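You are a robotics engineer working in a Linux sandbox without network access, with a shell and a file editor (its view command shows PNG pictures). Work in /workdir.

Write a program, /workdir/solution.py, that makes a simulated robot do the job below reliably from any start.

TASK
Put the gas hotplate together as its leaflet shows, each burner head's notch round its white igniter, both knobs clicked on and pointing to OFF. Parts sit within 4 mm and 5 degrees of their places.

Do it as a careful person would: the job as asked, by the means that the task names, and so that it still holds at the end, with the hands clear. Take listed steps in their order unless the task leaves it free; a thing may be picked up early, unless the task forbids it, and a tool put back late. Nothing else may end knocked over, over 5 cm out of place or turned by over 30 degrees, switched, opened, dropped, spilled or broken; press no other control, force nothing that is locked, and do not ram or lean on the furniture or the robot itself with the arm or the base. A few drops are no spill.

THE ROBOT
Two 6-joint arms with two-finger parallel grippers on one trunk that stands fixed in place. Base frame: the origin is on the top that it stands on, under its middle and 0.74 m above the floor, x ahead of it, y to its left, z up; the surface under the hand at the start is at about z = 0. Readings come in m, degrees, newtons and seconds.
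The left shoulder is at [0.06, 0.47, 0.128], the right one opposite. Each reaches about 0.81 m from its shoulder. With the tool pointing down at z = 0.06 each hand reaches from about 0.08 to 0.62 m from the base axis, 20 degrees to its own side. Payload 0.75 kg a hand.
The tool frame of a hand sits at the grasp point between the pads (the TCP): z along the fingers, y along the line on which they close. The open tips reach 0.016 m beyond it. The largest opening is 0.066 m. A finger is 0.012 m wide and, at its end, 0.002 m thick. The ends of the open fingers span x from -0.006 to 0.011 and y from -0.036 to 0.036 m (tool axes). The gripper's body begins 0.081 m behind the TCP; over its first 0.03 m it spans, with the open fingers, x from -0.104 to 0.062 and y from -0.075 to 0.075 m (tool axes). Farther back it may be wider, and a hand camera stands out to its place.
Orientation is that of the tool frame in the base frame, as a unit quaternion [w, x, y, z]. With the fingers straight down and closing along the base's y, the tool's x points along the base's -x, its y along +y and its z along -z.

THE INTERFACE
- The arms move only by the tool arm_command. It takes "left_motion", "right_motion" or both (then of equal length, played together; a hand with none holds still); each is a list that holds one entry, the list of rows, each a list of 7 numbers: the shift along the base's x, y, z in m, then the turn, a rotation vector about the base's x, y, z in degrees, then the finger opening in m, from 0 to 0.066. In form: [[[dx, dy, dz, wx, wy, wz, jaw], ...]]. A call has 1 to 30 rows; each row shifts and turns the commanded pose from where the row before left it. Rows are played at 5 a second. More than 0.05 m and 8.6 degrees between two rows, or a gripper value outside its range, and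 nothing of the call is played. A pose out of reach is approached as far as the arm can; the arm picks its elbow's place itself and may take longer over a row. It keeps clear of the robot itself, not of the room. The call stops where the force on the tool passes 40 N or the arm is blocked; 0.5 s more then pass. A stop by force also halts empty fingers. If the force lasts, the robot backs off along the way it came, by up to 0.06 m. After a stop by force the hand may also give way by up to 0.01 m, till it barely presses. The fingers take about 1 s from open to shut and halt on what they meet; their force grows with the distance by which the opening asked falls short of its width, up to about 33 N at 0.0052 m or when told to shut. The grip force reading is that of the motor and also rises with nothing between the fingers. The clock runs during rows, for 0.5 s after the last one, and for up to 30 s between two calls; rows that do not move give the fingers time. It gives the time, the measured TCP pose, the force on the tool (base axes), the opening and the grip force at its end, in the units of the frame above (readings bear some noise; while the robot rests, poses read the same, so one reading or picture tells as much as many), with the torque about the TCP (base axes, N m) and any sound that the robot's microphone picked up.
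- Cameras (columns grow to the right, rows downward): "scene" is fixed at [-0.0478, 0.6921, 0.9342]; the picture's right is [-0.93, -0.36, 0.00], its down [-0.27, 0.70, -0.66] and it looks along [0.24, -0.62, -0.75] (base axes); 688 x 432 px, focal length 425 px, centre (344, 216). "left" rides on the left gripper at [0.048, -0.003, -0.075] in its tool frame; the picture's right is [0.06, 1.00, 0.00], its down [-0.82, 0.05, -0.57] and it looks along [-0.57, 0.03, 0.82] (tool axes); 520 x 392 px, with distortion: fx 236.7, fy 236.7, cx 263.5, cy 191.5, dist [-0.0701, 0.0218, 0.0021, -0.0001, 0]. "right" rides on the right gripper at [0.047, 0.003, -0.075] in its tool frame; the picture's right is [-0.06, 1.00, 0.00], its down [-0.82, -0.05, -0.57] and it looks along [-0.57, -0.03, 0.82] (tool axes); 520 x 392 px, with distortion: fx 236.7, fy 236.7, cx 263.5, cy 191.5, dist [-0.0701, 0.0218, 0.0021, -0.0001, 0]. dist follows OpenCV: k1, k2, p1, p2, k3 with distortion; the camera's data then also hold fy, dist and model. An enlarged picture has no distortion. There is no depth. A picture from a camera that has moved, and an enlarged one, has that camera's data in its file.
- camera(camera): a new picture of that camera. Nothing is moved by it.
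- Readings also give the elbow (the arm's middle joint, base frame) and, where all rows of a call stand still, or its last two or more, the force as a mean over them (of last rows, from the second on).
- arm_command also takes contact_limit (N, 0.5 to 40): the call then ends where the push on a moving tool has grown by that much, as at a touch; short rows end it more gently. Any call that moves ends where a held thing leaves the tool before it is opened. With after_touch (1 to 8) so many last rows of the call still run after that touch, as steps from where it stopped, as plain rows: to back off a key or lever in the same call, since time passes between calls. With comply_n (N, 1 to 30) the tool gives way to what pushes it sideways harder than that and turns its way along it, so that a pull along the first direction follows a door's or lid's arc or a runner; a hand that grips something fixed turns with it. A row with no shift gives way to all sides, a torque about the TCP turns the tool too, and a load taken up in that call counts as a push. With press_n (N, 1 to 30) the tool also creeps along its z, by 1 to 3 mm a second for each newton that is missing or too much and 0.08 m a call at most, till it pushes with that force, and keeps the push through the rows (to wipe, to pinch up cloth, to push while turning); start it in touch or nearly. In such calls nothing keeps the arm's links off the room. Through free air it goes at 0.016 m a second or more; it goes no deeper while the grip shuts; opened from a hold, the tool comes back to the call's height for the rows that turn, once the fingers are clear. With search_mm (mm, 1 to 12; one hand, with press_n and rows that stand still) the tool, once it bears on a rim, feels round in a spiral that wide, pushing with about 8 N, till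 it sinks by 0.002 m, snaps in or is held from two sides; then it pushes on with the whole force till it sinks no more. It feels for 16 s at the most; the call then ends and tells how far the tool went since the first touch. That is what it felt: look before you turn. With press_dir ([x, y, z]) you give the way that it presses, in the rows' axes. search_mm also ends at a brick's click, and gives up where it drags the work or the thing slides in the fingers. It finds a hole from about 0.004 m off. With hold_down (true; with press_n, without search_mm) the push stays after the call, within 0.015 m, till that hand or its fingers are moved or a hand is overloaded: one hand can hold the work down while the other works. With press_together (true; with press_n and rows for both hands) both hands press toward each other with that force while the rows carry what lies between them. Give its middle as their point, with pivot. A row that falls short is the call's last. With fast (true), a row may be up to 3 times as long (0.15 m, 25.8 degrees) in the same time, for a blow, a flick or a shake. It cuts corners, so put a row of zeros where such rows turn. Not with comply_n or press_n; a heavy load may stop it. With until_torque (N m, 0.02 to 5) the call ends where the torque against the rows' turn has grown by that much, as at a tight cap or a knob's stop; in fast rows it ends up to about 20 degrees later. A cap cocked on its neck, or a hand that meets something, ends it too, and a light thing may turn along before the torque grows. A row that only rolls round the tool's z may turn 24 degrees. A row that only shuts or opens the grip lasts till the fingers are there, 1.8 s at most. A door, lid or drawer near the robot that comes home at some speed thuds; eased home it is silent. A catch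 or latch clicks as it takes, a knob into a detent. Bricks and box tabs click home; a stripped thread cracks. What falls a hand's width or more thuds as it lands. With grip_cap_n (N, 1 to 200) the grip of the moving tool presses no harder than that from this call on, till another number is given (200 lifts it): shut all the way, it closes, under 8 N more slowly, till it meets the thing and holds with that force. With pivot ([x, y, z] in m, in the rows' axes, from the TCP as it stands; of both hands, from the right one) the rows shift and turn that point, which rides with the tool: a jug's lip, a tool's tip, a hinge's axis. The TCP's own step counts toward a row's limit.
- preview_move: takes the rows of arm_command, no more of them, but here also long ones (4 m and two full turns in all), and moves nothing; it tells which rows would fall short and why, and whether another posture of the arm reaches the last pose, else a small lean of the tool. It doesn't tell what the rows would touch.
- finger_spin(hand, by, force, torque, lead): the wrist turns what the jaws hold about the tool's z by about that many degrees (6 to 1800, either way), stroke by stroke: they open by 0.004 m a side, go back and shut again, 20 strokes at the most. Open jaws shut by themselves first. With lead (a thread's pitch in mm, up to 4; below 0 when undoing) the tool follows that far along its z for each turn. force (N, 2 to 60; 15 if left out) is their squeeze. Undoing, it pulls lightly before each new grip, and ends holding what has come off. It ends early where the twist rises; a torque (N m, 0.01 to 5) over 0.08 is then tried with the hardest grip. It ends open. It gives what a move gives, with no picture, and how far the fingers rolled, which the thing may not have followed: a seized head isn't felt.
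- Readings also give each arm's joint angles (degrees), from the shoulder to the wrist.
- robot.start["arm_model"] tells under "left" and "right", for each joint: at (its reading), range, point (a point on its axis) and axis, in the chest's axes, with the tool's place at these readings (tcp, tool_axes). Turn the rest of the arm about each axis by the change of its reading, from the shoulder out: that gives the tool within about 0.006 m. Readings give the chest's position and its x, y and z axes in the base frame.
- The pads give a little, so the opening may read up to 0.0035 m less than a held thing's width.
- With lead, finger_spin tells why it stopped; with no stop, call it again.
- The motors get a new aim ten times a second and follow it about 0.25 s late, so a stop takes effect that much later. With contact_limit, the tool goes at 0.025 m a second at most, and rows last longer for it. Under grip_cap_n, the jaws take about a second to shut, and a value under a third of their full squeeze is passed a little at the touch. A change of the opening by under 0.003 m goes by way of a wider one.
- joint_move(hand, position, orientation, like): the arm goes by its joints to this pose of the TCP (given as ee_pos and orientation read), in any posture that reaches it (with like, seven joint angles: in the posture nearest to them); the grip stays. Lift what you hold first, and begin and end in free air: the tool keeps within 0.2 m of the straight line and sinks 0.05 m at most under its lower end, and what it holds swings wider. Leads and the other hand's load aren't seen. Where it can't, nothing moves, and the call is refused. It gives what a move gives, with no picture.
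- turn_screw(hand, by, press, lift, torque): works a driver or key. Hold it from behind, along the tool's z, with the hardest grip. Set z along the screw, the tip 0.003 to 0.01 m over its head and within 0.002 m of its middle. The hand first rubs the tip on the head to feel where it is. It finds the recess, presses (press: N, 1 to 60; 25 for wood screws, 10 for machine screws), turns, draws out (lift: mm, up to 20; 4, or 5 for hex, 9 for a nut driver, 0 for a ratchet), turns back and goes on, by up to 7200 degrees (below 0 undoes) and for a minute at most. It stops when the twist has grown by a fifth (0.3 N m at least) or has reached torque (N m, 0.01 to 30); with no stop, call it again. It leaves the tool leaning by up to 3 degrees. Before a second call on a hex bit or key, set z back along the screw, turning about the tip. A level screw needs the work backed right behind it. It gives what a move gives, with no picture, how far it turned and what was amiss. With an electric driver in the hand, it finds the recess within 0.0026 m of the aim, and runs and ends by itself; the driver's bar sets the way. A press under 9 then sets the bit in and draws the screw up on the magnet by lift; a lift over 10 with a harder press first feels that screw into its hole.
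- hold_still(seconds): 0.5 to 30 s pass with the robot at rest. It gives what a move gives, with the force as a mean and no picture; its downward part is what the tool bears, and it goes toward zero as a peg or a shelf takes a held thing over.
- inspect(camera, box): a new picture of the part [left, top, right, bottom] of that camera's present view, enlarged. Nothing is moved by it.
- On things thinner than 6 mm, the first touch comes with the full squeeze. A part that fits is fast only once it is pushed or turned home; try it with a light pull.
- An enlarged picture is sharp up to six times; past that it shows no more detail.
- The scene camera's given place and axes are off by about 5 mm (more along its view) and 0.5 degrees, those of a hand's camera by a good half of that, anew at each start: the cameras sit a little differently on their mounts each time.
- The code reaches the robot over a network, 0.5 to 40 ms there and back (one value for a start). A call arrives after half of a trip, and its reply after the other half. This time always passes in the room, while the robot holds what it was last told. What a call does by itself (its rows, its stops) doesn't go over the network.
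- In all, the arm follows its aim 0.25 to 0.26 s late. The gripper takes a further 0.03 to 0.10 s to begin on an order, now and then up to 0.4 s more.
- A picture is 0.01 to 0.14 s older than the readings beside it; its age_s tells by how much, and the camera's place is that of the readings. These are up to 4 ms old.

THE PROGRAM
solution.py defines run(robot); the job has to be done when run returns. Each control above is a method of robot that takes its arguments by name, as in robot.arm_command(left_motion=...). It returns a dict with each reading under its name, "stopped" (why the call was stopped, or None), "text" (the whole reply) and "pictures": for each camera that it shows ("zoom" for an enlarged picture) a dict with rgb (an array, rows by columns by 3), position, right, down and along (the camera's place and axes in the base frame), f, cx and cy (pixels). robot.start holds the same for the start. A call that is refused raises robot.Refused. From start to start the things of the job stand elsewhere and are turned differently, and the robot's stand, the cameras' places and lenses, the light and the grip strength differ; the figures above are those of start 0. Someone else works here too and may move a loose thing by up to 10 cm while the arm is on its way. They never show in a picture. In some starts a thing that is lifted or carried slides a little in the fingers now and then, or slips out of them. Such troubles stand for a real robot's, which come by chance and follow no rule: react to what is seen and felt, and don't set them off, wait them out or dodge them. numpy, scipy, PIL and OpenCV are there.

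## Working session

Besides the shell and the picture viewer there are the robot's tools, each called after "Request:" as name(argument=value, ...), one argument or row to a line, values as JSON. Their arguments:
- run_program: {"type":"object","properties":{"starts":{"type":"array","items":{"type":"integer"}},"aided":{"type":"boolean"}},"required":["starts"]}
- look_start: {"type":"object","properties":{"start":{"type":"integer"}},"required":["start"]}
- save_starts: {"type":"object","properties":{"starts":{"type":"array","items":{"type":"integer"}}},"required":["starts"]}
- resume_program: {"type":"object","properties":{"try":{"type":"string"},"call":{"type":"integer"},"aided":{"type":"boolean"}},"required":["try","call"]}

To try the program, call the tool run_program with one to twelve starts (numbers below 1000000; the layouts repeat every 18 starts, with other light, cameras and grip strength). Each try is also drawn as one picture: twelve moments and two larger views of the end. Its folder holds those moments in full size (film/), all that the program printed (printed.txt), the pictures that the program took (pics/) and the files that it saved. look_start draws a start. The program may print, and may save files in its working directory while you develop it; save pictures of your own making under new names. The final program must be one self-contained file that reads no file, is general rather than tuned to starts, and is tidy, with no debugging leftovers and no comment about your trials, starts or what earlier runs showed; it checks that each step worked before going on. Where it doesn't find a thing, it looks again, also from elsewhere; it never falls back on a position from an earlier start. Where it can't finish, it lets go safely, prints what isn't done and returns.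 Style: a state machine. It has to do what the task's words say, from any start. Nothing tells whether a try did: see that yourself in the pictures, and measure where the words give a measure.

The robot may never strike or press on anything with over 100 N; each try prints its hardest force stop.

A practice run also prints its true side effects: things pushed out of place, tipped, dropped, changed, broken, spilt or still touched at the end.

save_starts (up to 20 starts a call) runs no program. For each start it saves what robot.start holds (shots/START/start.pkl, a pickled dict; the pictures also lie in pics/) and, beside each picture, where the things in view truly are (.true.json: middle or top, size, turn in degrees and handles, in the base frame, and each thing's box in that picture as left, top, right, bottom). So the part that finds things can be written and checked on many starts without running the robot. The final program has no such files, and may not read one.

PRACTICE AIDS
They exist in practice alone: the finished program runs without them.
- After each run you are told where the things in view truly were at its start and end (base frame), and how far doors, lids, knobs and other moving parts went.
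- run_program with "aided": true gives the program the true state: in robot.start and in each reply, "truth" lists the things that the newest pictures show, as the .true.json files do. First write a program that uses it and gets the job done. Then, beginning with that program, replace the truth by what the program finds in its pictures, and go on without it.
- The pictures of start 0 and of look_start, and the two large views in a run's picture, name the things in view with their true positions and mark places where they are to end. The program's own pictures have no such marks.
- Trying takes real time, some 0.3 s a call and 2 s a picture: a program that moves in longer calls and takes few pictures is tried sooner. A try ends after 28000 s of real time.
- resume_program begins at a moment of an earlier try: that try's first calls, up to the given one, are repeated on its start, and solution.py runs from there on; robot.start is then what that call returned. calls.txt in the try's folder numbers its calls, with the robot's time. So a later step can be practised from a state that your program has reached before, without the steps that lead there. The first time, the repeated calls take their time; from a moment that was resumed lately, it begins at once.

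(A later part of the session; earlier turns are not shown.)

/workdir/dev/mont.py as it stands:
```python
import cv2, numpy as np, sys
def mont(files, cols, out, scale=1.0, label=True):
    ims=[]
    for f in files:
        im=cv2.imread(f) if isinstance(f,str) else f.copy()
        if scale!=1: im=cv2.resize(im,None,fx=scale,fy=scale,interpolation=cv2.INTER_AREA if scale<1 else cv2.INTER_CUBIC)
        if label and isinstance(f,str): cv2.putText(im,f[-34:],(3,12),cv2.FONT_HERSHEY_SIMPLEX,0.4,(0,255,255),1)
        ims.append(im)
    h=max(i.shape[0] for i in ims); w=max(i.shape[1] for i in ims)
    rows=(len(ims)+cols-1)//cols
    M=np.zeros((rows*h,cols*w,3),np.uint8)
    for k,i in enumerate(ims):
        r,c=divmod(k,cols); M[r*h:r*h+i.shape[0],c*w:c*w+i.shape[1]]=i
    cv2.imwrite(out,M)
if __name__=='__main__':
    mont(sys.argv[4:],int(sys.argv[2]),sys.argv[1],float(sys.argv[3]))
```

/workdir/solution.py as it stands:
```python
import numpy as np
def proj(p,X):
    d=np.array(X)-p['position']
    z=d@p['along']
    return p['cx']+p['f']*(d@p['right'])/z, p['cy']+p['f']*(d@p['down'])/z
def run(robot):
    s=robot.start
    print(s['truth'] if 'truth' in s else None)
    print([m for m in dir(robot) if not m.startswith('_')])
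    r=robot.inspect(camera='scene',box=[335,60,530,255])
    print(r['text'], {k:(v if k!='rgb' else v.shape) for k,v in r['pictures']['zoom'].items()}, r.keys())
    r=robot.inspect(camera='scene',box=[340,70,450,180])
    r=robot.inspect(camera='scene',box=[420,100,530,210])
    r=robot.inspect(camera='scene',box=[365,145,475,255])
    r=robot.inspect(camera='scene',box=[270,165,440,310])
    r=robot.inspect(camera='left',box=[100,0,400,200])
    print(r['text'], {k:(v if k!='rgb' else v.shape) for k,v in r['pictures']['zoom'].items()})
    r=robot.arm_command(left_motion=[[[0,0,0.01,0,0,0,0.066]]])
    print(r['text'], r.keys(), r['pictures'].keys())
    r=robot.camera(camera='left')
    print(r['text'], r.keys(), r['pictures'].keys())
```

Request:
run_program(
  starts=[13],
  aided=true,
)

```text
start 13: the program ran to its end; ended at 1 s after 8 calls; force stops 0; side effects: none; picture: runs/003_start13/film.png
truly, at the start (base frame, m): drip pan middle [0.384, 0.325, 0.01], turned -64.0 degrees; burner head middle [0.242, 0.351, 0.01], turned -129.0 degrees; burner cap middle [0.422, 0.534, 0.008], turned -43.0 degrees; small grate middle [0.469, -0.352, 0.021], turned 6.0 degrees; drip pan middle [0.626, 0.289, 0.01], turned 147.0 degrees; burner head middle [0.332, 0.513, 0.01], turned -176.0 degrees; burner cap middle [0.592, -0.34, 0.008], turned -178.0 degrees; small grate middle [0.233, -0.366, 0.021], turned 80.0 degrees; red knob middle [0.399, -0.47, 0.014], turned 168.0 degrees; red knob middle [0.418, -0.548, 0.014], turned 119.0 degrees; gas hotplate middle [0.348, -0.015, 0.039], turned -90.0 degrees; hotplate leaflet middle [0.61, -0.04, 0.133], turned -96.0 degrees
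truly, at the end (base frame, m): drip pan middle [0.384, 0.325, 0.01], turned -64.0 degrees; burner head middle [0.242, 0.351, 0.01], turned -129.0 degrees; burner cap middle [0.422, 0.534, 0.008], turned -43.0 degrees; small grate middle [0.469, -0.352, 0.021], turned 6.0 degrees; drip pan middle [0.626, 0.289, 0.01], turned 147.0 degrees; burner head middle [0.332, 0.513, 0.01], turned -176.0 degrees; burner cap middle [0.592, -0.34, 0.008], turned -178.0 degrees; small grate middle [0.233, -0.366, 0.021], turned 80.0 degrees; red knob middle [0.399, -0.47, 0.014], turned 168.0 degrees; red knob middle [0.418, -0.548, 0.014], turned 119.0 degrees; gas hotplate middle [0.348, -0.015, 0.039], turned -90.0 degrees
 'tilt': 0, 'foot_top_z': [0.0, 0.027]}, {'name': 'red knob', 'centre': [0.418, -0.548, 0.014], 'size': [0.038, 0.038, 0.027], 'yaw': 119.0, 'tilt': 0, 'foot_top_z': [0.0, 0.027]}, {'name': 'gas hotplate', 'centre': [0.348, -0.015, 0.039], 'size': [0.362, 0.239, 0.077], 'yaw': -90.0, 'tilt': 0, 'foot_top_z': [0.0, 0.077]}, {'name': 'hotplate leaflet', 'centre': [0.61, -0.04, 0.133], 'size': [0.42, 0.193, 0.265], 'yaw': -96.0, 'tilt': 0, 'foot_top_z': [0.0, 0.265]}]
['Refused', 'start']
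2.22 times; it has an f, cx and cy of its own {'position': array([-0.117 , -0.4098,  1.0247]), 'right': array([ 0.6536, -0.7568,  0.    ]), 'down': array([-0.6273, -0.5418, -0.5594]), 'along': array([ 0.4234,  0.3656, -0.8289]), 'f': 990.8, 'cx': 147.9, 'cy': 345.6, 'age_s': 0.08, 'rgb': (432, 688, 3)} dict_keys(['stopped', 'text', '2.22 times; it has an f, cx and cy of its own', 'truth', 'pictures'])
1.64 times; it has an f, cx and cy of its own {'position': array([0.2446, 0.199 , 0.3704]), 'right': array([-0.0589,  0.9983,  0.0094]), 'down': array([0.8198, 0.043 , 0.5711]), 'along': array([ 0.5697,  0.0414, -0.8208]), 'f': 387.3, 'cx': 283.6, 'cy': 347.2, 'age_s': 0.087, 'rgb': (392, 520, 3)}
time: 0.9
left_ee_pos: [0.2902, 0.2035, 0.3052]
left_orientation: [-0.002, 0.001, 1.0, 0.003]
left_force: [-2.6, 3.6, -4.4]
left_torque: [-0.11, -0.09, -0.02]
left_finger_gap: 0.0659
left_gripper_force: 0.0
left_joint angles: [49.2, 0.8, 0.0, 74.2, 0.0, 105.3, 49.1]
left_elbow: [0.0996, 0.4239, 0.4289]
right_ee_pos: [0.3968, -0.4703, 0.2904]
right_orientation: [-0.004, -0.001, 1.0, -0.001]
right_force: [-1.6, -0.1, -0.2]
right_torque: [0.0, -0.1, 0.02]
right_finger_gap: 0.0658
right_gripper_force: 0.0
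right_joint angles: [0.0, -2.9, 0.0, 81.4, -0.1, 101.9, -0.2]
right_elbow: [0.1062, -0.4696, 0.432]
left joints allow a turn about the tool's z of: [220.0, -120.0]
chest position: [-0.0, 0.0001, 0.1281]
chest axes: [[1.0, 0.0, 0.0], [0.0, 1.0, 0.0], [0.0, 0.0, 1.0]] dict_keys(['stopped', 'text', 'time', 'left_ee_pos', 'left_orientation', 'left_force', 'left_torque', 'left_finger_gap', 'left_gripper_force', 'left_joint angles', 'left_elbow', 'right_ee_pos', 'right_orientation', 'right_force', 'right_torque', 'right_finger_gap', 'right_gripper_force', 'right_joint angles', 'right_elbow', "left joints allow a turn about the tool's z of", 'chest position', 'chest axes', 'truth', 'pictures']) dict_keys([])
taken dict_keys(['stopped', 'text', 'taken', 'truth', 'pictures']) dict_keys(['left'])
```

```bash
cd /workdir; ls -R runs/003_start13 | head -60; cat runs/003_start13/calls.txt; python3 dev/mont.py pics/m1.png 2 1 $(ls runs/003_start13/pics/*zoom*.png)
```

```text
runs/003_start13:
calls.txt
film
film.png
pics
printed.txt
solution.py

runs/003_start13/film:
00_0s.png
01_0s.png
02_0s.png
03_0s.png
04_0s.png
05_0s.png
06_1s.png
07_1s.png
08_1s.png
09_1s.png
10_1s.png
11_1s.png

runs/003_start13/pics:
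000_left.json
000_left.png
000_right.json
000_right.png
000_scene.json
000_scene.png
001_zoom.json
001_zoom.png
002_zoom.json
002_zoom.png
003_zoom.json
003_zoom.png
004_zoom.json
004_zoom.png
005_zoom.json
005_zoom.png
006_zoom.json
006_zoom.png
008_left.json
008_left.png
1 0.0 s inspect
2 0.1 s inspect
3 0.1 s inspect
4 0.1 s inspect
5 0.2 s inspect
6 0.2 s inspect
7 0.9 s arm_command
8 1.0 s camera
```

View /workdir/pics/m1.png

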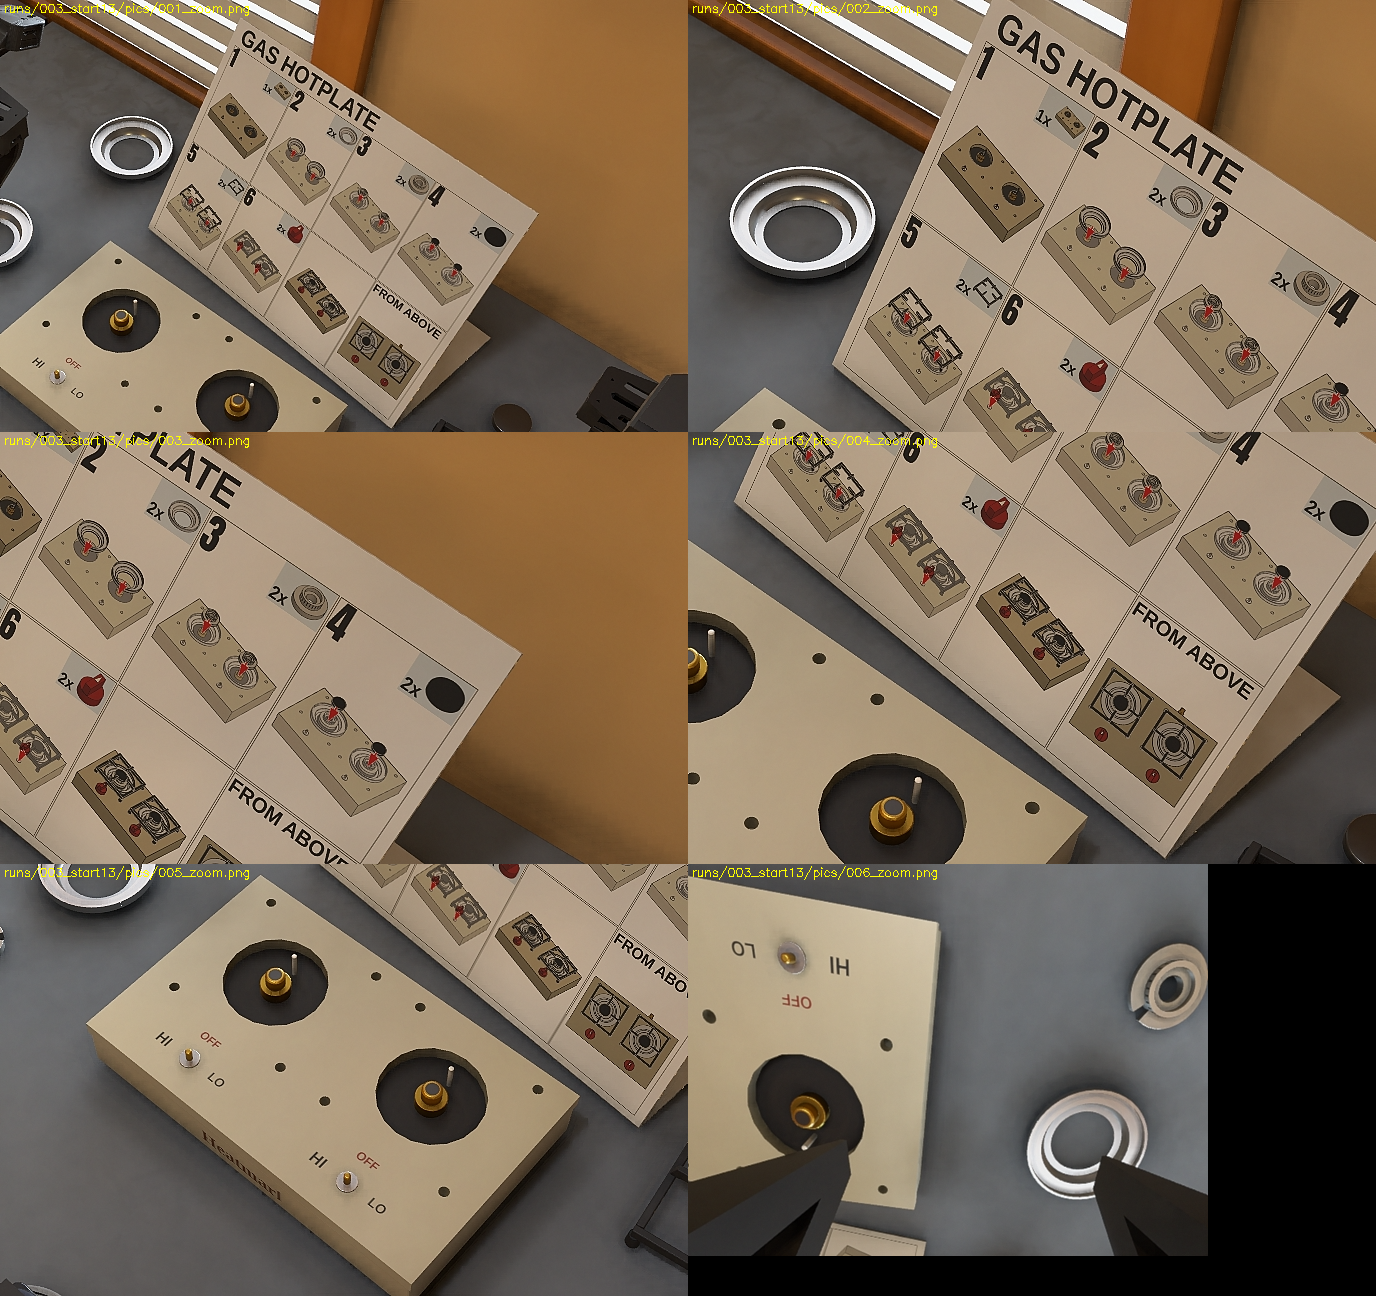

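```bash
cd /workdir; cat > dev/lib0.py <<'E'
import numpy as np, pickle, time
from scipy.spatial.transform import Rotation as Rot
def quat_R(q): return Rot.from_quat([q[1],q[2],q[3],q[0]]).as_matrix()
DOWN=np.diag([-1.,1,-1])
def Rz(a): return Rot.from_euler('z',a,degrees=True).as_matrix()
def Ry(a): return Rot.from_euler('y',a,degrees=True).as_matrix()
def Rx(a): return Rot.from_euler('x',a,degrees=True).as_matrix()
class Dev:
    def __init__(s,robot):
        s.r=robot; s.last=robot.start; s.log=[]; s.n=0
        s.jaw={h:0.066 for h in('left','right')}
        s.cmd={h:s.pose(h) for h in('left','right')}
        s.cams=dict(robot.start['pictures'])
        s.mount={}
        for h in('left','right'):
            if h not in s.cams: s.cams[h]=robot.camera(camera=h)['pictures'][h]; s.n+=1
            p,R=s.pose(h); c=s.cams[h]
            s.mount[h]=(R.T@(c['position']-p),R.T@np.array([c['right'],c['down'],c['along']]).T)
        if 'scene' not in s.cams: s.cams['scene']=robot.camera(camera='scene')['pictures']['scene']; s.n+=1
    def pose(s,h): return np.array(s.last[h+'_ee_pos']),quat_R(s.last[h+'_orientation'])
    def call(s,name,tag=None,**k):
        r=getattr(s.r,name)(**k); s.n+=1
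        if 'time' in r: s.last=r
        e={a:b for a,b in r.items() if a not in('pictures',)}
        e['n']=s.n;e['call']=name;e['args']=k;e['tag']=tag;e['pose']={h:s.pose(h) for h in('left','right')};e['cmd']=dict(s.cmd)
        e['pics']={c:{a:b for a,b in p.items() if a!='rgb'} for c,p in r.get('pictures',{}).items()}
        s.log.append(e); return r
    def save(s): pickle.dump(s.log,open('log.pkl','wb'))
    def go(s,h,p,R=None,jaw=None,step=0.04,tail=0,**k):
        p0,R0=s.cmd[h]; p=np.array(p,float); R=R0 if R is None else R
        if jaw is not None: s.jaw[h]=jaw
        w=Rot.from_matrix(R@R0.T).as_rotvec(degrees=True)
        n=int(max(1,np.ceil(np.linalg.norm(p-p0)/step),np.ceil(np.linalg.norm(w)/8)))
        rows=[[*map(float,(p-p0)/n),*map(float,w/n),s.jaw[h]]]*n+[[0,0,0,0,0,0,s.jaw[h]]]*tail
        s.cmd[h]=(p,R)
        for i in range(0,len(rows),30):
            r=s.call('arm_command',**{h+'_motion':[rows[i:i+30]]},**k)
            if r['stopped']: print('STOP',r['stopped']); break
        q,Q=s.pose(h)
        print(s.n,h,'to',p.round(4),'err mm',((q-p)*1000).round(1),'deg',Rot.from_matrix(Q@R.T).as_rotvec(degrees=True).round(1),'F',r[h+'_force'],'gap',r[h+'_finger_gap'],'j',r[h+'_joint angles'],[ (a,b) for a,b in r.items() if a not in s.r.start and 'allow' not in a and a!='truth'])
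        return r
    def cam(s,c):
        if c=='scene':
            k=s.cams[c]; return k['position'],np.array([k['right'],k['down'],k['along']]).T
        p,R=s.pose(c); m,M=s.mount[c]; return p+R@m,R@M
    def zoom(s,c,X,rad,tag=None):
        o,C=s.cam(c); k=s.cams[c]; d=C.T@(np.array(X)-o)
        u=k['cx']+k['f']*d[0]/d[2]; v=k['cy']+k['f']*d[1]/d[2]; r=k['f']*rad/d[2]
        H,W=k['rgb'].shape[:2]
        box=[int(max(0,u-r)),int(max(0,v-r)),int(min(W,u+r)),int(min(H,v+r))]
        try: return s.call('inspect',tag,camera=c,box=box)
        except s.r.Refused as e: print('refused',e)
    def view(s,h,X,dist,pitch,yaw):
        R=Rz(yaw)@Ry(-pitch)@DOWN
        m,M=s.mount[h]
        o=np.array(X)-dist*(R@M)[:,2]
        return o-R@m,R
E
cat dev/lib0.py > solution.py; cat >> solution.py <<'E'
def run(robot):
    d=Dev(robot)
    try: main(d)
    finally: d.save()
def main(d):
    T={}
    for t in d.r.start['truth']: T.setdefault(t['name'],[]).append(np.array(t['centre']))
    def views(h,X,rad,vs,name):
        for dist,pitch,yaw in vs:
            p,R=d.view(h,X,dist,pitch,yaw)
            d.go(h,p,R,tail=2)
            d.zoom(h,X,rad,name)
    up=np.array([0,0,0.0])
    views('left',T['drip pan'][0],0.085,[(0.25,-25,-20),(0.22,5,-20)],'pan')
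    views('left',T['drip pan'][1],0.085,[(0.24,30,-10)],'pan')
    d.go('left',[0.35,0.45,0.15],DOWN)
    views('left',T['burner head'][1],0.045,[(0.18,-30,0),(0.16,0,0)],'head')
    views('left',T['burner cap'][0],0.04,[(0.16,0,0),(0.18,30,10)],'cap')
    views('left',T['burner head'][1],0.045,[(0.18,25,10)],'head')
    d.go('left',[0.3,0.45,0.2],DOWN)
    views('right',T['small grate'][0],0.11,[(0.3,-25,10),(0.26,15,10)],'grate')
    views('right',T['red knob'][0],0.035,[(0.18,-30,0),(0.16,0,0),(0.18,30,0)],'knob')
    views('right',T['red knob'][1],0.035,[(0.18,30,-10)],'knob')
    d.go('right',[0.3,-0.45,0.2],DOWN)
    for n,r in [('drip pan',.07),('burner head',.05),('burner cap',.05),('small grate',.1),('red knob',.05)]:
        for X in T[n]: d.zoom('scene',X,r,n)
    d.zoom('scene',[0.36,0.07,0.05],0.06); d.zoom('scene',[0.26,0.07,0.05],0.06)
    views('right',[0.36,-0.1,0.05],0.06,[(0.22,-25,30),(0.18,0,30),(0.18,30,45)],'well')
    views('right',[0.262,-0.1,0.06],0.03,[(0.16,30,45),(0.15,0,30),(0.15,-30,30)],'stem')
    d.go('right',[0.3,-0.05,0.25],DOWN); d.call('camera',camera='right')
    d.call('inspect',camera='right',box=[0,0,520,392])
E
```

```text
(no output)
```

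Request:
run_program(
  starts=[13],
  aided=true,
)

```text
start 13: the program ran to its end; ended at 44 s after 58 calls; force stops 0; side effects: none; picture: runs/004_start13/film.png
truly, at the start (base frame, m): drip pan middle [0.384, 0.325, 0.01], turned -64.0 degrees; burner head middle [0.242, 0.351, 0.01], turned -129.0 degrees; burner cap middle [0.422, 0.534, 0.008], turned -43.0 degrees; small grate middle [0.469, -0.352, 0.021], turned 6.0 degrees; drip pan middle [0.626, 0.289, 0.01], turned 147.0 degrees; burner head middle [0.332, 0.513, 0.01], turned -176.0 degrees; burner cap middle [0.592, -0.34, 0.008], turned -178.0 degrees; small grate middle [0.233, -0.366, 0.021], turned 80.0 degrees; red knob middle [0.399, -0.47, 0.014], turned 168.0 degrees; red knob middle [0.418, -0.548, 0.014], turned 119.0 degrees; gas hotplate middle [0.348, -0.015, 0.039], turned -90.0 degrees; hotplate leaflet middle [0.61, -0.04, 0.133], turned -96.0 degrees
truly, at the end (base frame, m): drip pan middle [0.384, 0.325, 0.01], turned -64.0 degrees; burner head middle [0.242, 0.351, 0.01], turned -129.0 degrees; burner cap middle [0.422, 0.534, 0.008], turned -43.0 degrees; small grate middle [0.469, -0.352, 0.021], turned 6.0 degrees; drip pan middle [0.626, 0.289, 0.01], turned 147.0 degrees; burner head middle [0.332, 0.513, 0.01], turned -176.0 degrees; burner cap middle [0.592, -0.34, 0.008], turned -178.0 degrees; small grate middle [0.233, -0.366, 0.021], turned 80.0 degrees; red knob middle [0.399, -0.47, 0.014], turned 168.0 degrees; red knob middle [0.418, -0.548, 0.014], turned 119.0 degrees; gas hotplate middle [0.348, -0.015, 0.039], turned -90.0 degrees; hotplate leaflet middle [0.61, -0.04, 0.133], turned -96.0 degrees
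3554 -0.4676  0.069 ] err mm [-2.2  0.1 -3. ] deg [0.  0.8 0.1] F [4.3, -0.5, -0.9] gap 0.0658 j [0.5, -2.7, 0.0, 126.0, 0.0, 57.5, 0.4] [('left_mean force', [-2.34, 0.22, -1.2]), ('right_mean force', [4.44, -0.36, -1.02])]
27 right to [ 0.3156 -0.4669  0.0482] err mm [-3.9  0.6 -0.2] deg [0.  0.3 0.4] F [5.0, 0.2, -1.1] gap 0.0658 j [1.2, -23.7, 0.0, 156.8, -1.6, 17.3, 2.2] [('left_mean force', [-1.97, 0.19, -1.35]), ('right_mean force', [4.07, -0.06, -1.82])]
29 right to [ 0.3364 -0.5305  0.0482] err mm [-6.7  2.6  1.3] deg [-0.  -0.2  0.3] F [-2.5, 1.1, 0.7] gap 0.0658 j [-13.6, -18.6, 0.0, 152.8, 7.2, 15.8, -10.3] [('left_mean force', [-1.85, 0.15, -0.77]), ('right_mean force', [-2.95, 0.5, 1.0])]
31 right to [ 0.3  -0.45  0.2 ] err mm [-4.1 -2.2  2.4] deg [-0.3 -0.8  0. ] F [-2.5, -0.3, -1.2] gap 0.0658 j [4.6, -23.5, 0.0, 118.2, -0.3, 84.5, 4.6] []
44 right to [ 0.3346 -0.1096  0.1773] err mm [ 0.4 -1.7  2.1] deg [-0.1 -0.7 -0.3] F [-5.9, -7.7, -3.2] gap 0.0658 j [49.2, 37.9, 0.0, 45.7, 8.7, 119.4, 22.3] [('left_mean force', [-1.24, -0.15, -0.58]), ('right_mean force', [-3.97, -4.85, -1.24])]
46 right to [ 0.3108 -0.1249  0.1213] err mm [ -1.6  -2.2 -10.9] deg [-1.3  0.7  0.3] F [4.0, 5.0, 0.7] gap 0.0658 j [54.1, 16.5, 0.0, 90.7, -0.1, 74.3, 23.9] [('left_mean force', [-1.59, 0.11, -0.72]), ('right_mean force', [3.3, 4.47, -0.53])]
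48 right to [ 0.2989 -0.1568  0.0842] err mm [-1.9  0.5  1.1] deg [ 0.3  0.1 -0.5] F [2.6, 5.5, 3.5] gap 0.0658 j [55.6, -2.1, 0.0, 127.1, -12.1, 25.8, 20.6] [('left_mean force', [-1.12, 0.13, -0.1]), ('right_mean force', [3.04, 4.79, 3.32])]
50 right to [ 0.2142 -0.1444  0.0858] err mm [-0.6 -3.8 -2.3] deg [-0.8 -0.4  0.2] F [2.1, 4.5, 0.1] gap 0.0658 j [72.1, -6.8, 0.0, 132.7, -27.7, 30.4, 47.8] [('left_mean force', [-1.18, 0.04, -0.21]), ('right_mean force', [2.5, 3.57, -0.45])]
52 right to [ 0.2282 -0.1171  0.1068] err mm [-4.5 -2.8  1.6] deg [ 0.  -0.6  0.1] F [-1.9, -4.8, -1.4] gap 0.0658 j [65.2, 8.9, 0.0, 102.0, -0.5, 68.8, 35.2] [('left_mean force', [-1.06, 0.19, -0.2]), ('right_mean force', [-1.72, -3.5, -0.48])]
54 right to [ 0.2528 -0.1029  0.1194] err mm [-3.6 -1.8  1.3] deg [-0.1 -1.  -0. ] F [-4.2, -6.7, -0.3] gap 0.0658 j [56.7, 30.5, 0.0, 71.4, 12.6, 104.6, 27.1] [('left_mean force', [-0.91, -0.18, -0.21]), ('right_mean force', [-3.08, -4.76, -0.4])]
56 right to [ 0.3  -0.05  0.25] err mm [-1.8  0.4 -2.3] deg [-1.  -0.1  0.3] F [-3.0, -5.2, -3.0] gap 0.0658 j [60.7, 29.4, 0.0, 43.7, -0.5, 107.7, 60.2] []
```

```bash
cd /workdir; cut -c1-150 runs/004_start13/printed.txt | head -16; P=runs/004_start13/pics; ls $P | grep png | tr '\n' ' '; python3 dev/mont.py pics/m1.png 4 1 $(ls $P/*zoom.png | head -14)
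```

```text
1 left to [0.3506 0.3301 0.1677] err mm [-1.  -1.6  5. ] deg [-0.8 -0.7  0.6] F [0.4, -0.3, 1.3] gap 0.0659 j [24.5, 9.6, 0.0, 91.7, 2.6, 102.6, 4.9] 
3 left to [0.2992 0.35   0.107 ] err mm [-0.9  2.  -0.5] deg [-0.2  1.1  0. ] F [5.1, -1.7, 0.9] gap 0.0659 j [26.2, -14.9, 0.0, 130.1, 0.2, 60.8, 6.1
5 left to [0.4879 0.307  0.0691] err mm [-7.   2.7 -0.8] deg [-0.3  0.7 -0.7] F [-4.7, 1.8, 1.5] gap 0.0659 j [23.4, 9.5, 0.0, 115.4, -12.9, 26.9, 23.
7 left to [0.35 0.45 0.15] err mm [-1.9  0.8 -7.1] deg [-0.5  1.1  0. ] F [0.0, -0.2, -3.3] gap 0.0659 j [3.4, -9.9, 0.0, 117.6, 0.6, 73.4, 3.2] []
8 left to [0.3189 0.5089 0.1003] err mm [-2.4  0.5  4.4] deg [-0.7 -0.5  0.7] F [-4.3, -0.6, -1.1] gap 0.0659 j [-6.9, 6.4, 0.0, 111.6, -2.5, 91.5, -5
10 left to [0.287  0.5096 0.0653] err mm [-2.7  1.3  1.2] deg [-0.8  0.9  0.1] F [4.6, 0.9, -0.3] gap 0.0659 j [-10.9, -14.5, 0.0, 138.4, 0.8, 57.2, -
12 left to [0.377  0.5306 0.0633] err mm [-4.7  0.7  3.7] deg [-0.6 -0.1  0. ] F [-5.4, -1.6, -0.5] gap 0.0659 j [-11.5, 1.0, 0.0, 121.3, 0.8, 57.8, -
14 left to [0.3393 0.5153 0.0418] err mm [-2.8  0.1 -1.2] deg [-0.8  0.6 -0.2] F [4.0, 1.2, -0.9] gap 0.0659 j [-9.7, -15.6, 0.0, 152.2, 2.2, 14.3, -1
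16 left to [0.2525 0.4948 0.0511] err mm [-0.3  2.8  3.4] deg [-0.5 -0.2 -0.1] F [4.5, 1.4, -0.4] gap 0.0659 j [-7.8, -38.8, 0.0, 161.8, -0.7, 32.0, 2
18 left to [0.3  0.45 0.2 ] err mm [-3.4  2.1  0.8] deg [-0.5 -0.6  0.3] F [-3.5, 0.0, -1.8] gap 0.0659 j [3.9, -23.2, 0.0, 118.3, 0.5, 84.3, 4.1] []
19 right to [ 0.4276 -0.3522  0.227 ] err mm [-1.3 -0.7 -0.3] deg [-0.3 -0.5 -0.2] F [-5.8, -1.5, -1.6] gap 0.0658 j [16.4, 22.1, 0.0, 63.1, 2.8, 119.
21 right to [ 0.337  -0.3695  0.1269] err mm [-2.1  0.6 -1.9] deg [-0.4  0.4  0. ] F [4.1, 0.9, 0.5] gap 0.0658 j [22.5, -17.5, 0.0, 129.8, -4.2, 53.7
23 right to [ 0.387  -0.4669  0.1033] err mm [-2.8  0.9  1.6] deg [ 0.1 -0.8  0.1] F [-4.7, -0.1, -1.2] gap 0.0658 j [0.5, 17.2, 0.0, 95.8, 0.4, 96.2,
25 right to [ 0.3554 -0.4676  0.069 ] err mm [-2.2  0.1 -3. ] deg [0.  0.8 0.1] F [4.3, -0.5, -0.9] gap 0.0658 j [0.5, -2.7, 0.0, 126.0, 0.0, 57.5, 0.
27 right to [ 0.3156 -0.4669  0.0482] err mm [-3.9  0.6 -0.2] deg [0.  0.3 0.4] F [5.0, 0.2, -1.1] gap 0.0658 j [1.2, -23.7, 0.0, 156.8, -1.6, 17.3, 2
29 right to [ 0.3364 -0.5305  0.0482] err mm [-6.7  2.6  1.3] deg [-0.  -0.2  0.3] F [-2.5, 1.1, 0.7] gap 0.0658 j [-13.6, -18.6, 0.0, 152.8, 7.2, 15.
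000_left.png 000_right.png 000_scene.png 002_zoom.png 004_zoom.png 007_zoom.png 010_zoom.png 013_zoom.png 015_zoom.png 017_zoom.png 019_zoom.png 023_zoom.png 025_zoom.png 028_zoom.png 030_zoom.png 032_zoom.png 034_zoom.png 037_zoom.png 038_zoom.png 039_zoom.png 040_zoom.png 041_zoom.png 042_zoom.png 043_zoom.png 044_zoom.png 045_zoom.png 046_zoom.png 047_zoom.png 048_zoom.png 050_zoom.png 052_zoom.png 055_zoom.png 057_zoom.png 059_zoom.png 062_zoom.png 064_right.png 065_zoom.png 
```

View /workdir/pics/m1.png

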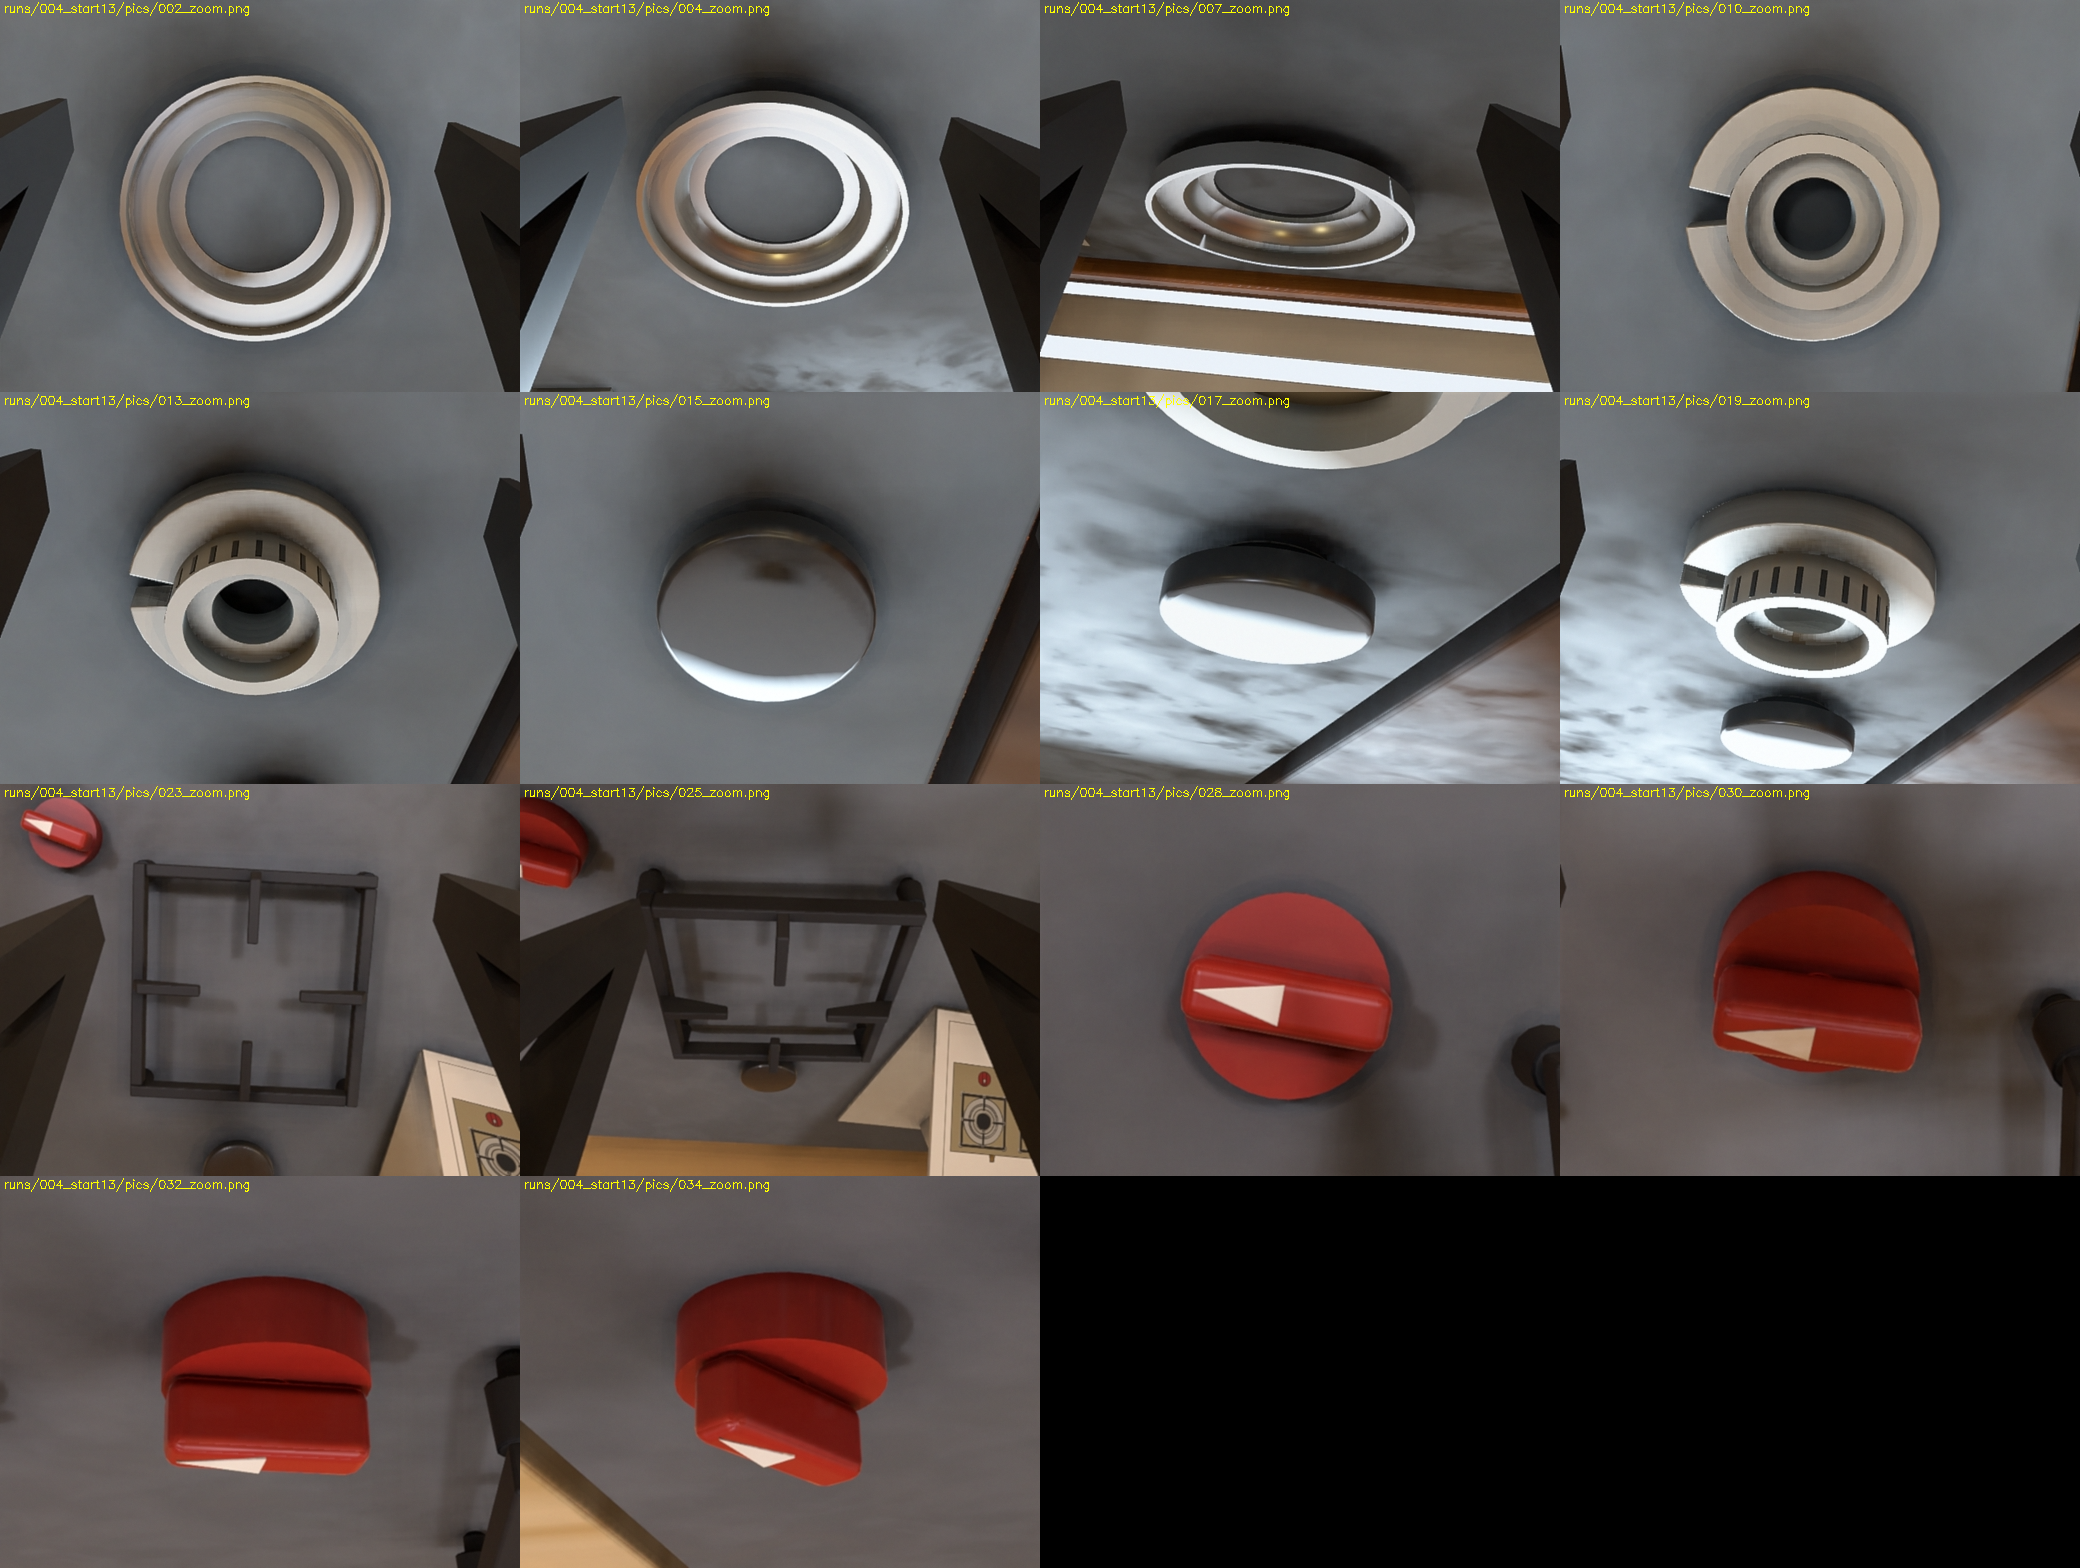

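```bash
cd /workdir; P=runs/004_start13/pics; python3 dev/mont.py pics/m1.png 4 1 $P/0{50,52,55,57,59,62,65}_zoom.png $P/064_right.png;  python3 dev/mont.py pics/m2.png 3 0.9 $P/0{37,39,42,43,44,45,46,47,48}_zoom.png; head -12 runs/004_start13/calls.txt
```

```text
1 1.9 s arm_command
2 2.0 s inspect
3 3.7 s arm_command
4 3.7 s inspect
5 5.7 s arm_command
6 5.7 s inspect
7 7.4 s arm_command
8 9.2 s arm_command
9 9.2 s inspect
10 10.9 s arm_command
11 10.9 s inspect
12 12.5 s arm_command
```

View /workdir/pics/m1.png

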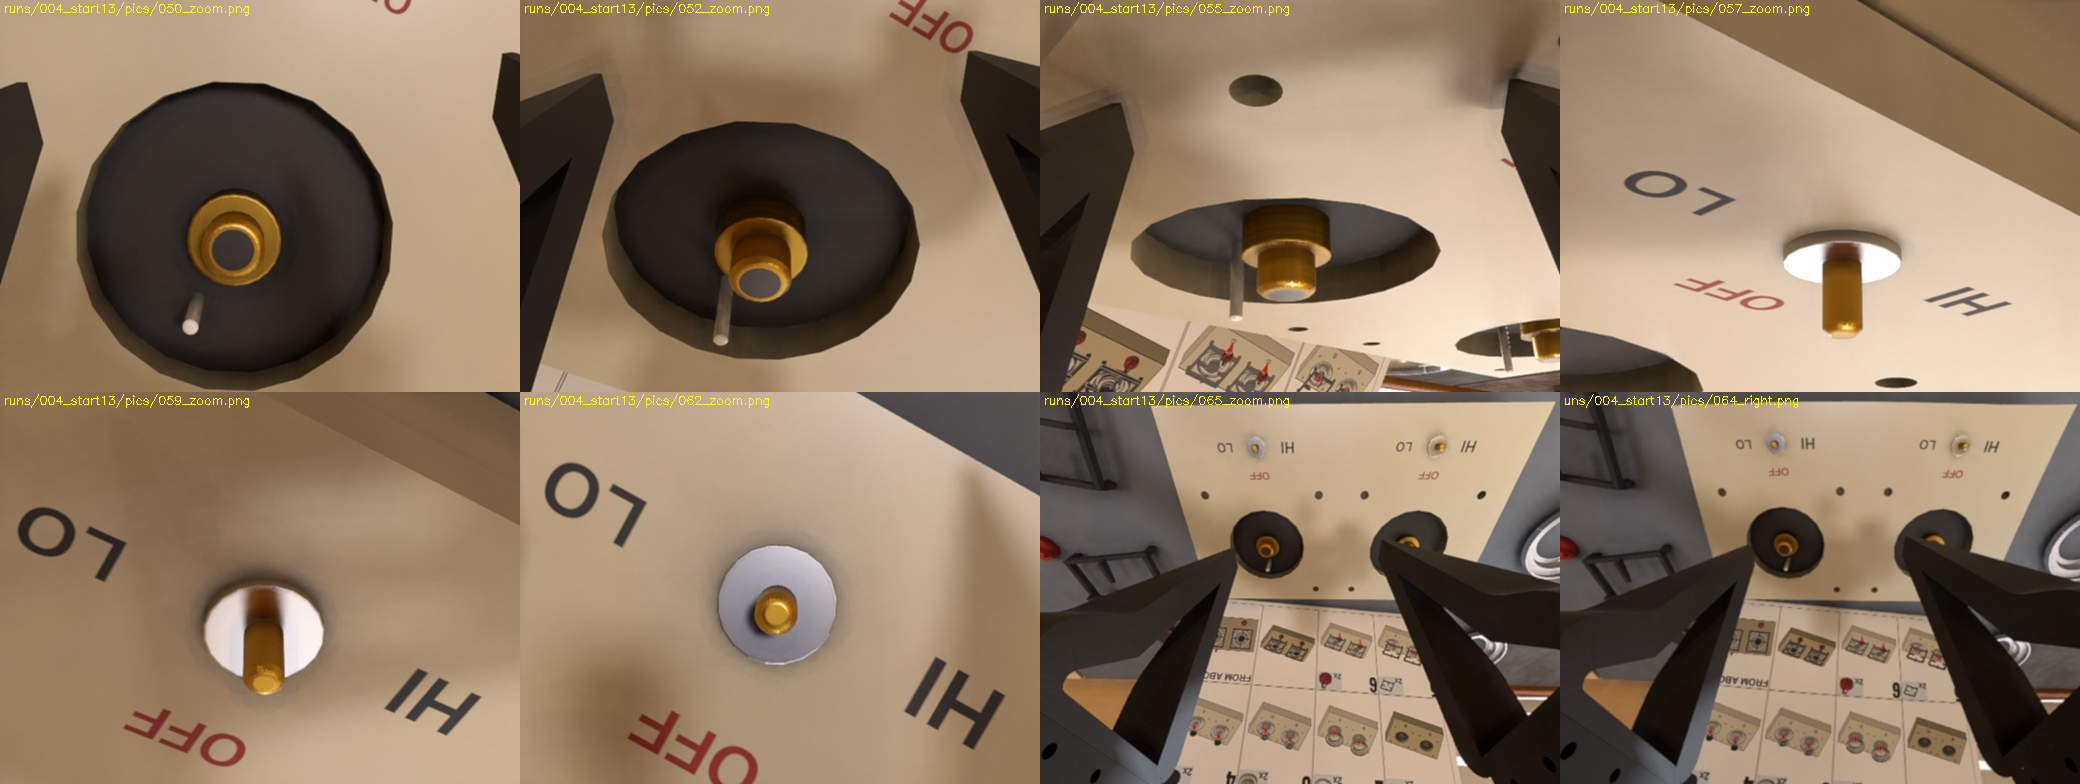

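View /workdir/pics/m2.png

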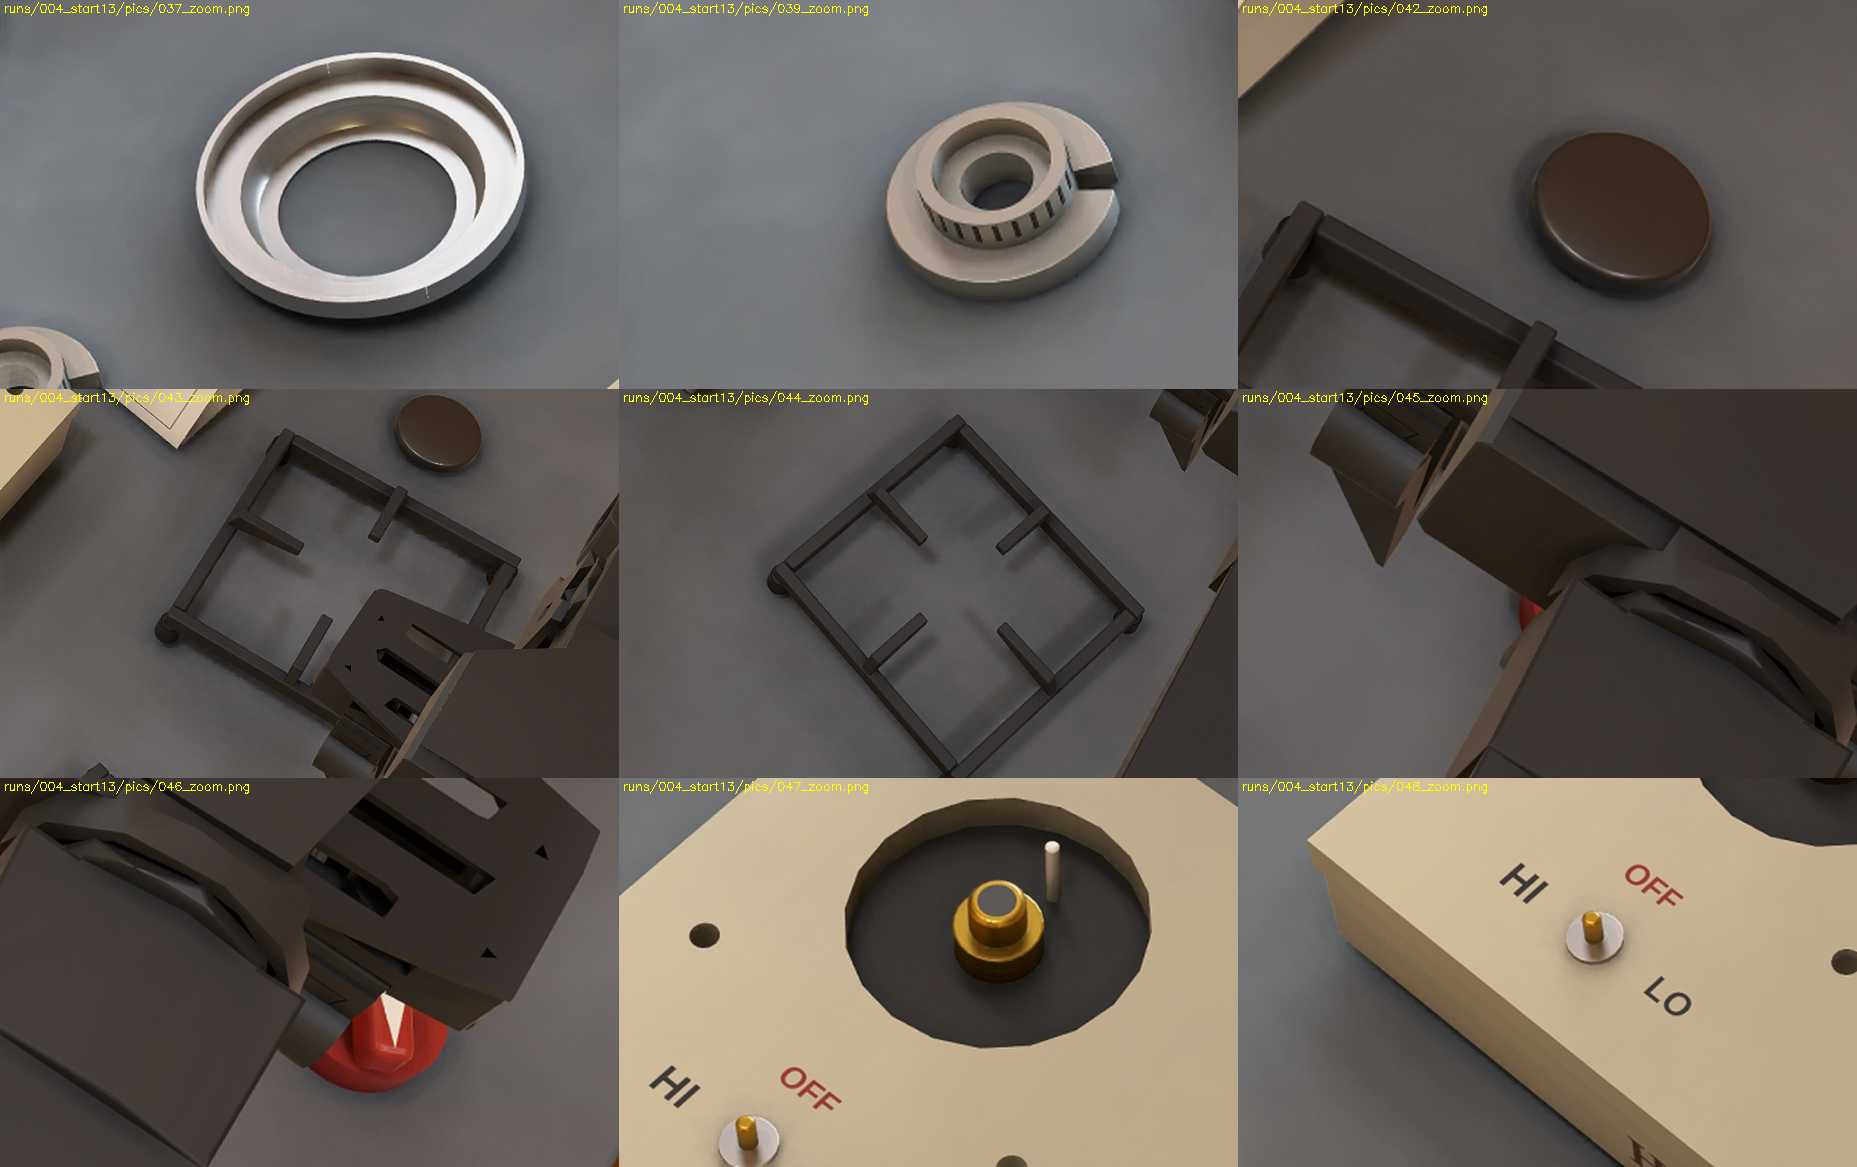

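```bash
cd /workdir; cat dev/lib0.py > solution.py; cat >> solution.py <<'E'
def run(robot):
    d=Dev(robot)
    try: main(d)
    finally: d.save()
def main(d):
    H=[np.array(t['centre']) for t in d.r.start['truth'] if t['name']=='gas hotplate'][0]
    d.go('left',[0.3,0.47,0.25],DOWN); d.go('right',[0.3,-0.47,0.25],DOWN)
    d.zoom('scene',H,0.19,'hp')
    for y in(-.085,.085):
        d.zoom('scene',H+[0.02,y,0.01],0.09,'hp'); d.zoom('scene',H+[-0.06,y,0.01],0.07,'hp')
    rng=np.random.default_rng(1)
    for h,sg in(('left',1),('right',-1)):
        for i in range(22):
            X=H+[rng.uniform(0.0,0.05),rng.uniform(-.09,.09),0.012]
            yaw=rng.uniform(-70,70)-sg*25
            p,R=d.view(h,X,rng.uniform(0.2,0.32),rng.uniform(-22,5),yaw)
            if i==0: d.go(h,[p[0],p[1],0.25])
            d.go(h,p,R,tail=2)
            d.call('inspect','hp_'+h,camera=h,box=[60,0,460,300])
        p,R=d.view(h,H+[-0.02,0,0.012],0.15,-10,-sg*10)
        d.go(h,p,R,tail=2)
        for g in(0.066,0.05,0.035,0.02,0.008,0.0):
            d.go(h,p,R,jaw=g,tail=3)
            d.call('inspect','fing_'+h,camera=h,box=[0,0,520,392])
            d.call('inspect','tip_'+h,camera=h,box=[160,90,370,230])
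        d.go(h,[H[0]+0.02,H[1]-sg*0.085,0.16],Rz(-sg*30)@DOWN,jaw=0.066)
        p=d.cmd[h][0]-[0,0,0.04]
        d.go(h,p)
        d.call('hold_still',seconds=2); d.call('hold_still',seconds=5)
        d.go(h,p); d.go(h,p,tail=5)
        if h=='left':
          for ax in range(3):
            for k in [1]*5+[-1]*10+[1]*5:
                p=p.copy(); p[ax]+=k*0.001
                d.go(h,p)
        d.go(h,p+[0,0,0.1]); d.go(h,[0.3,sg*0.47,0.25],DOWN)
E
```

```text
(no output)
```

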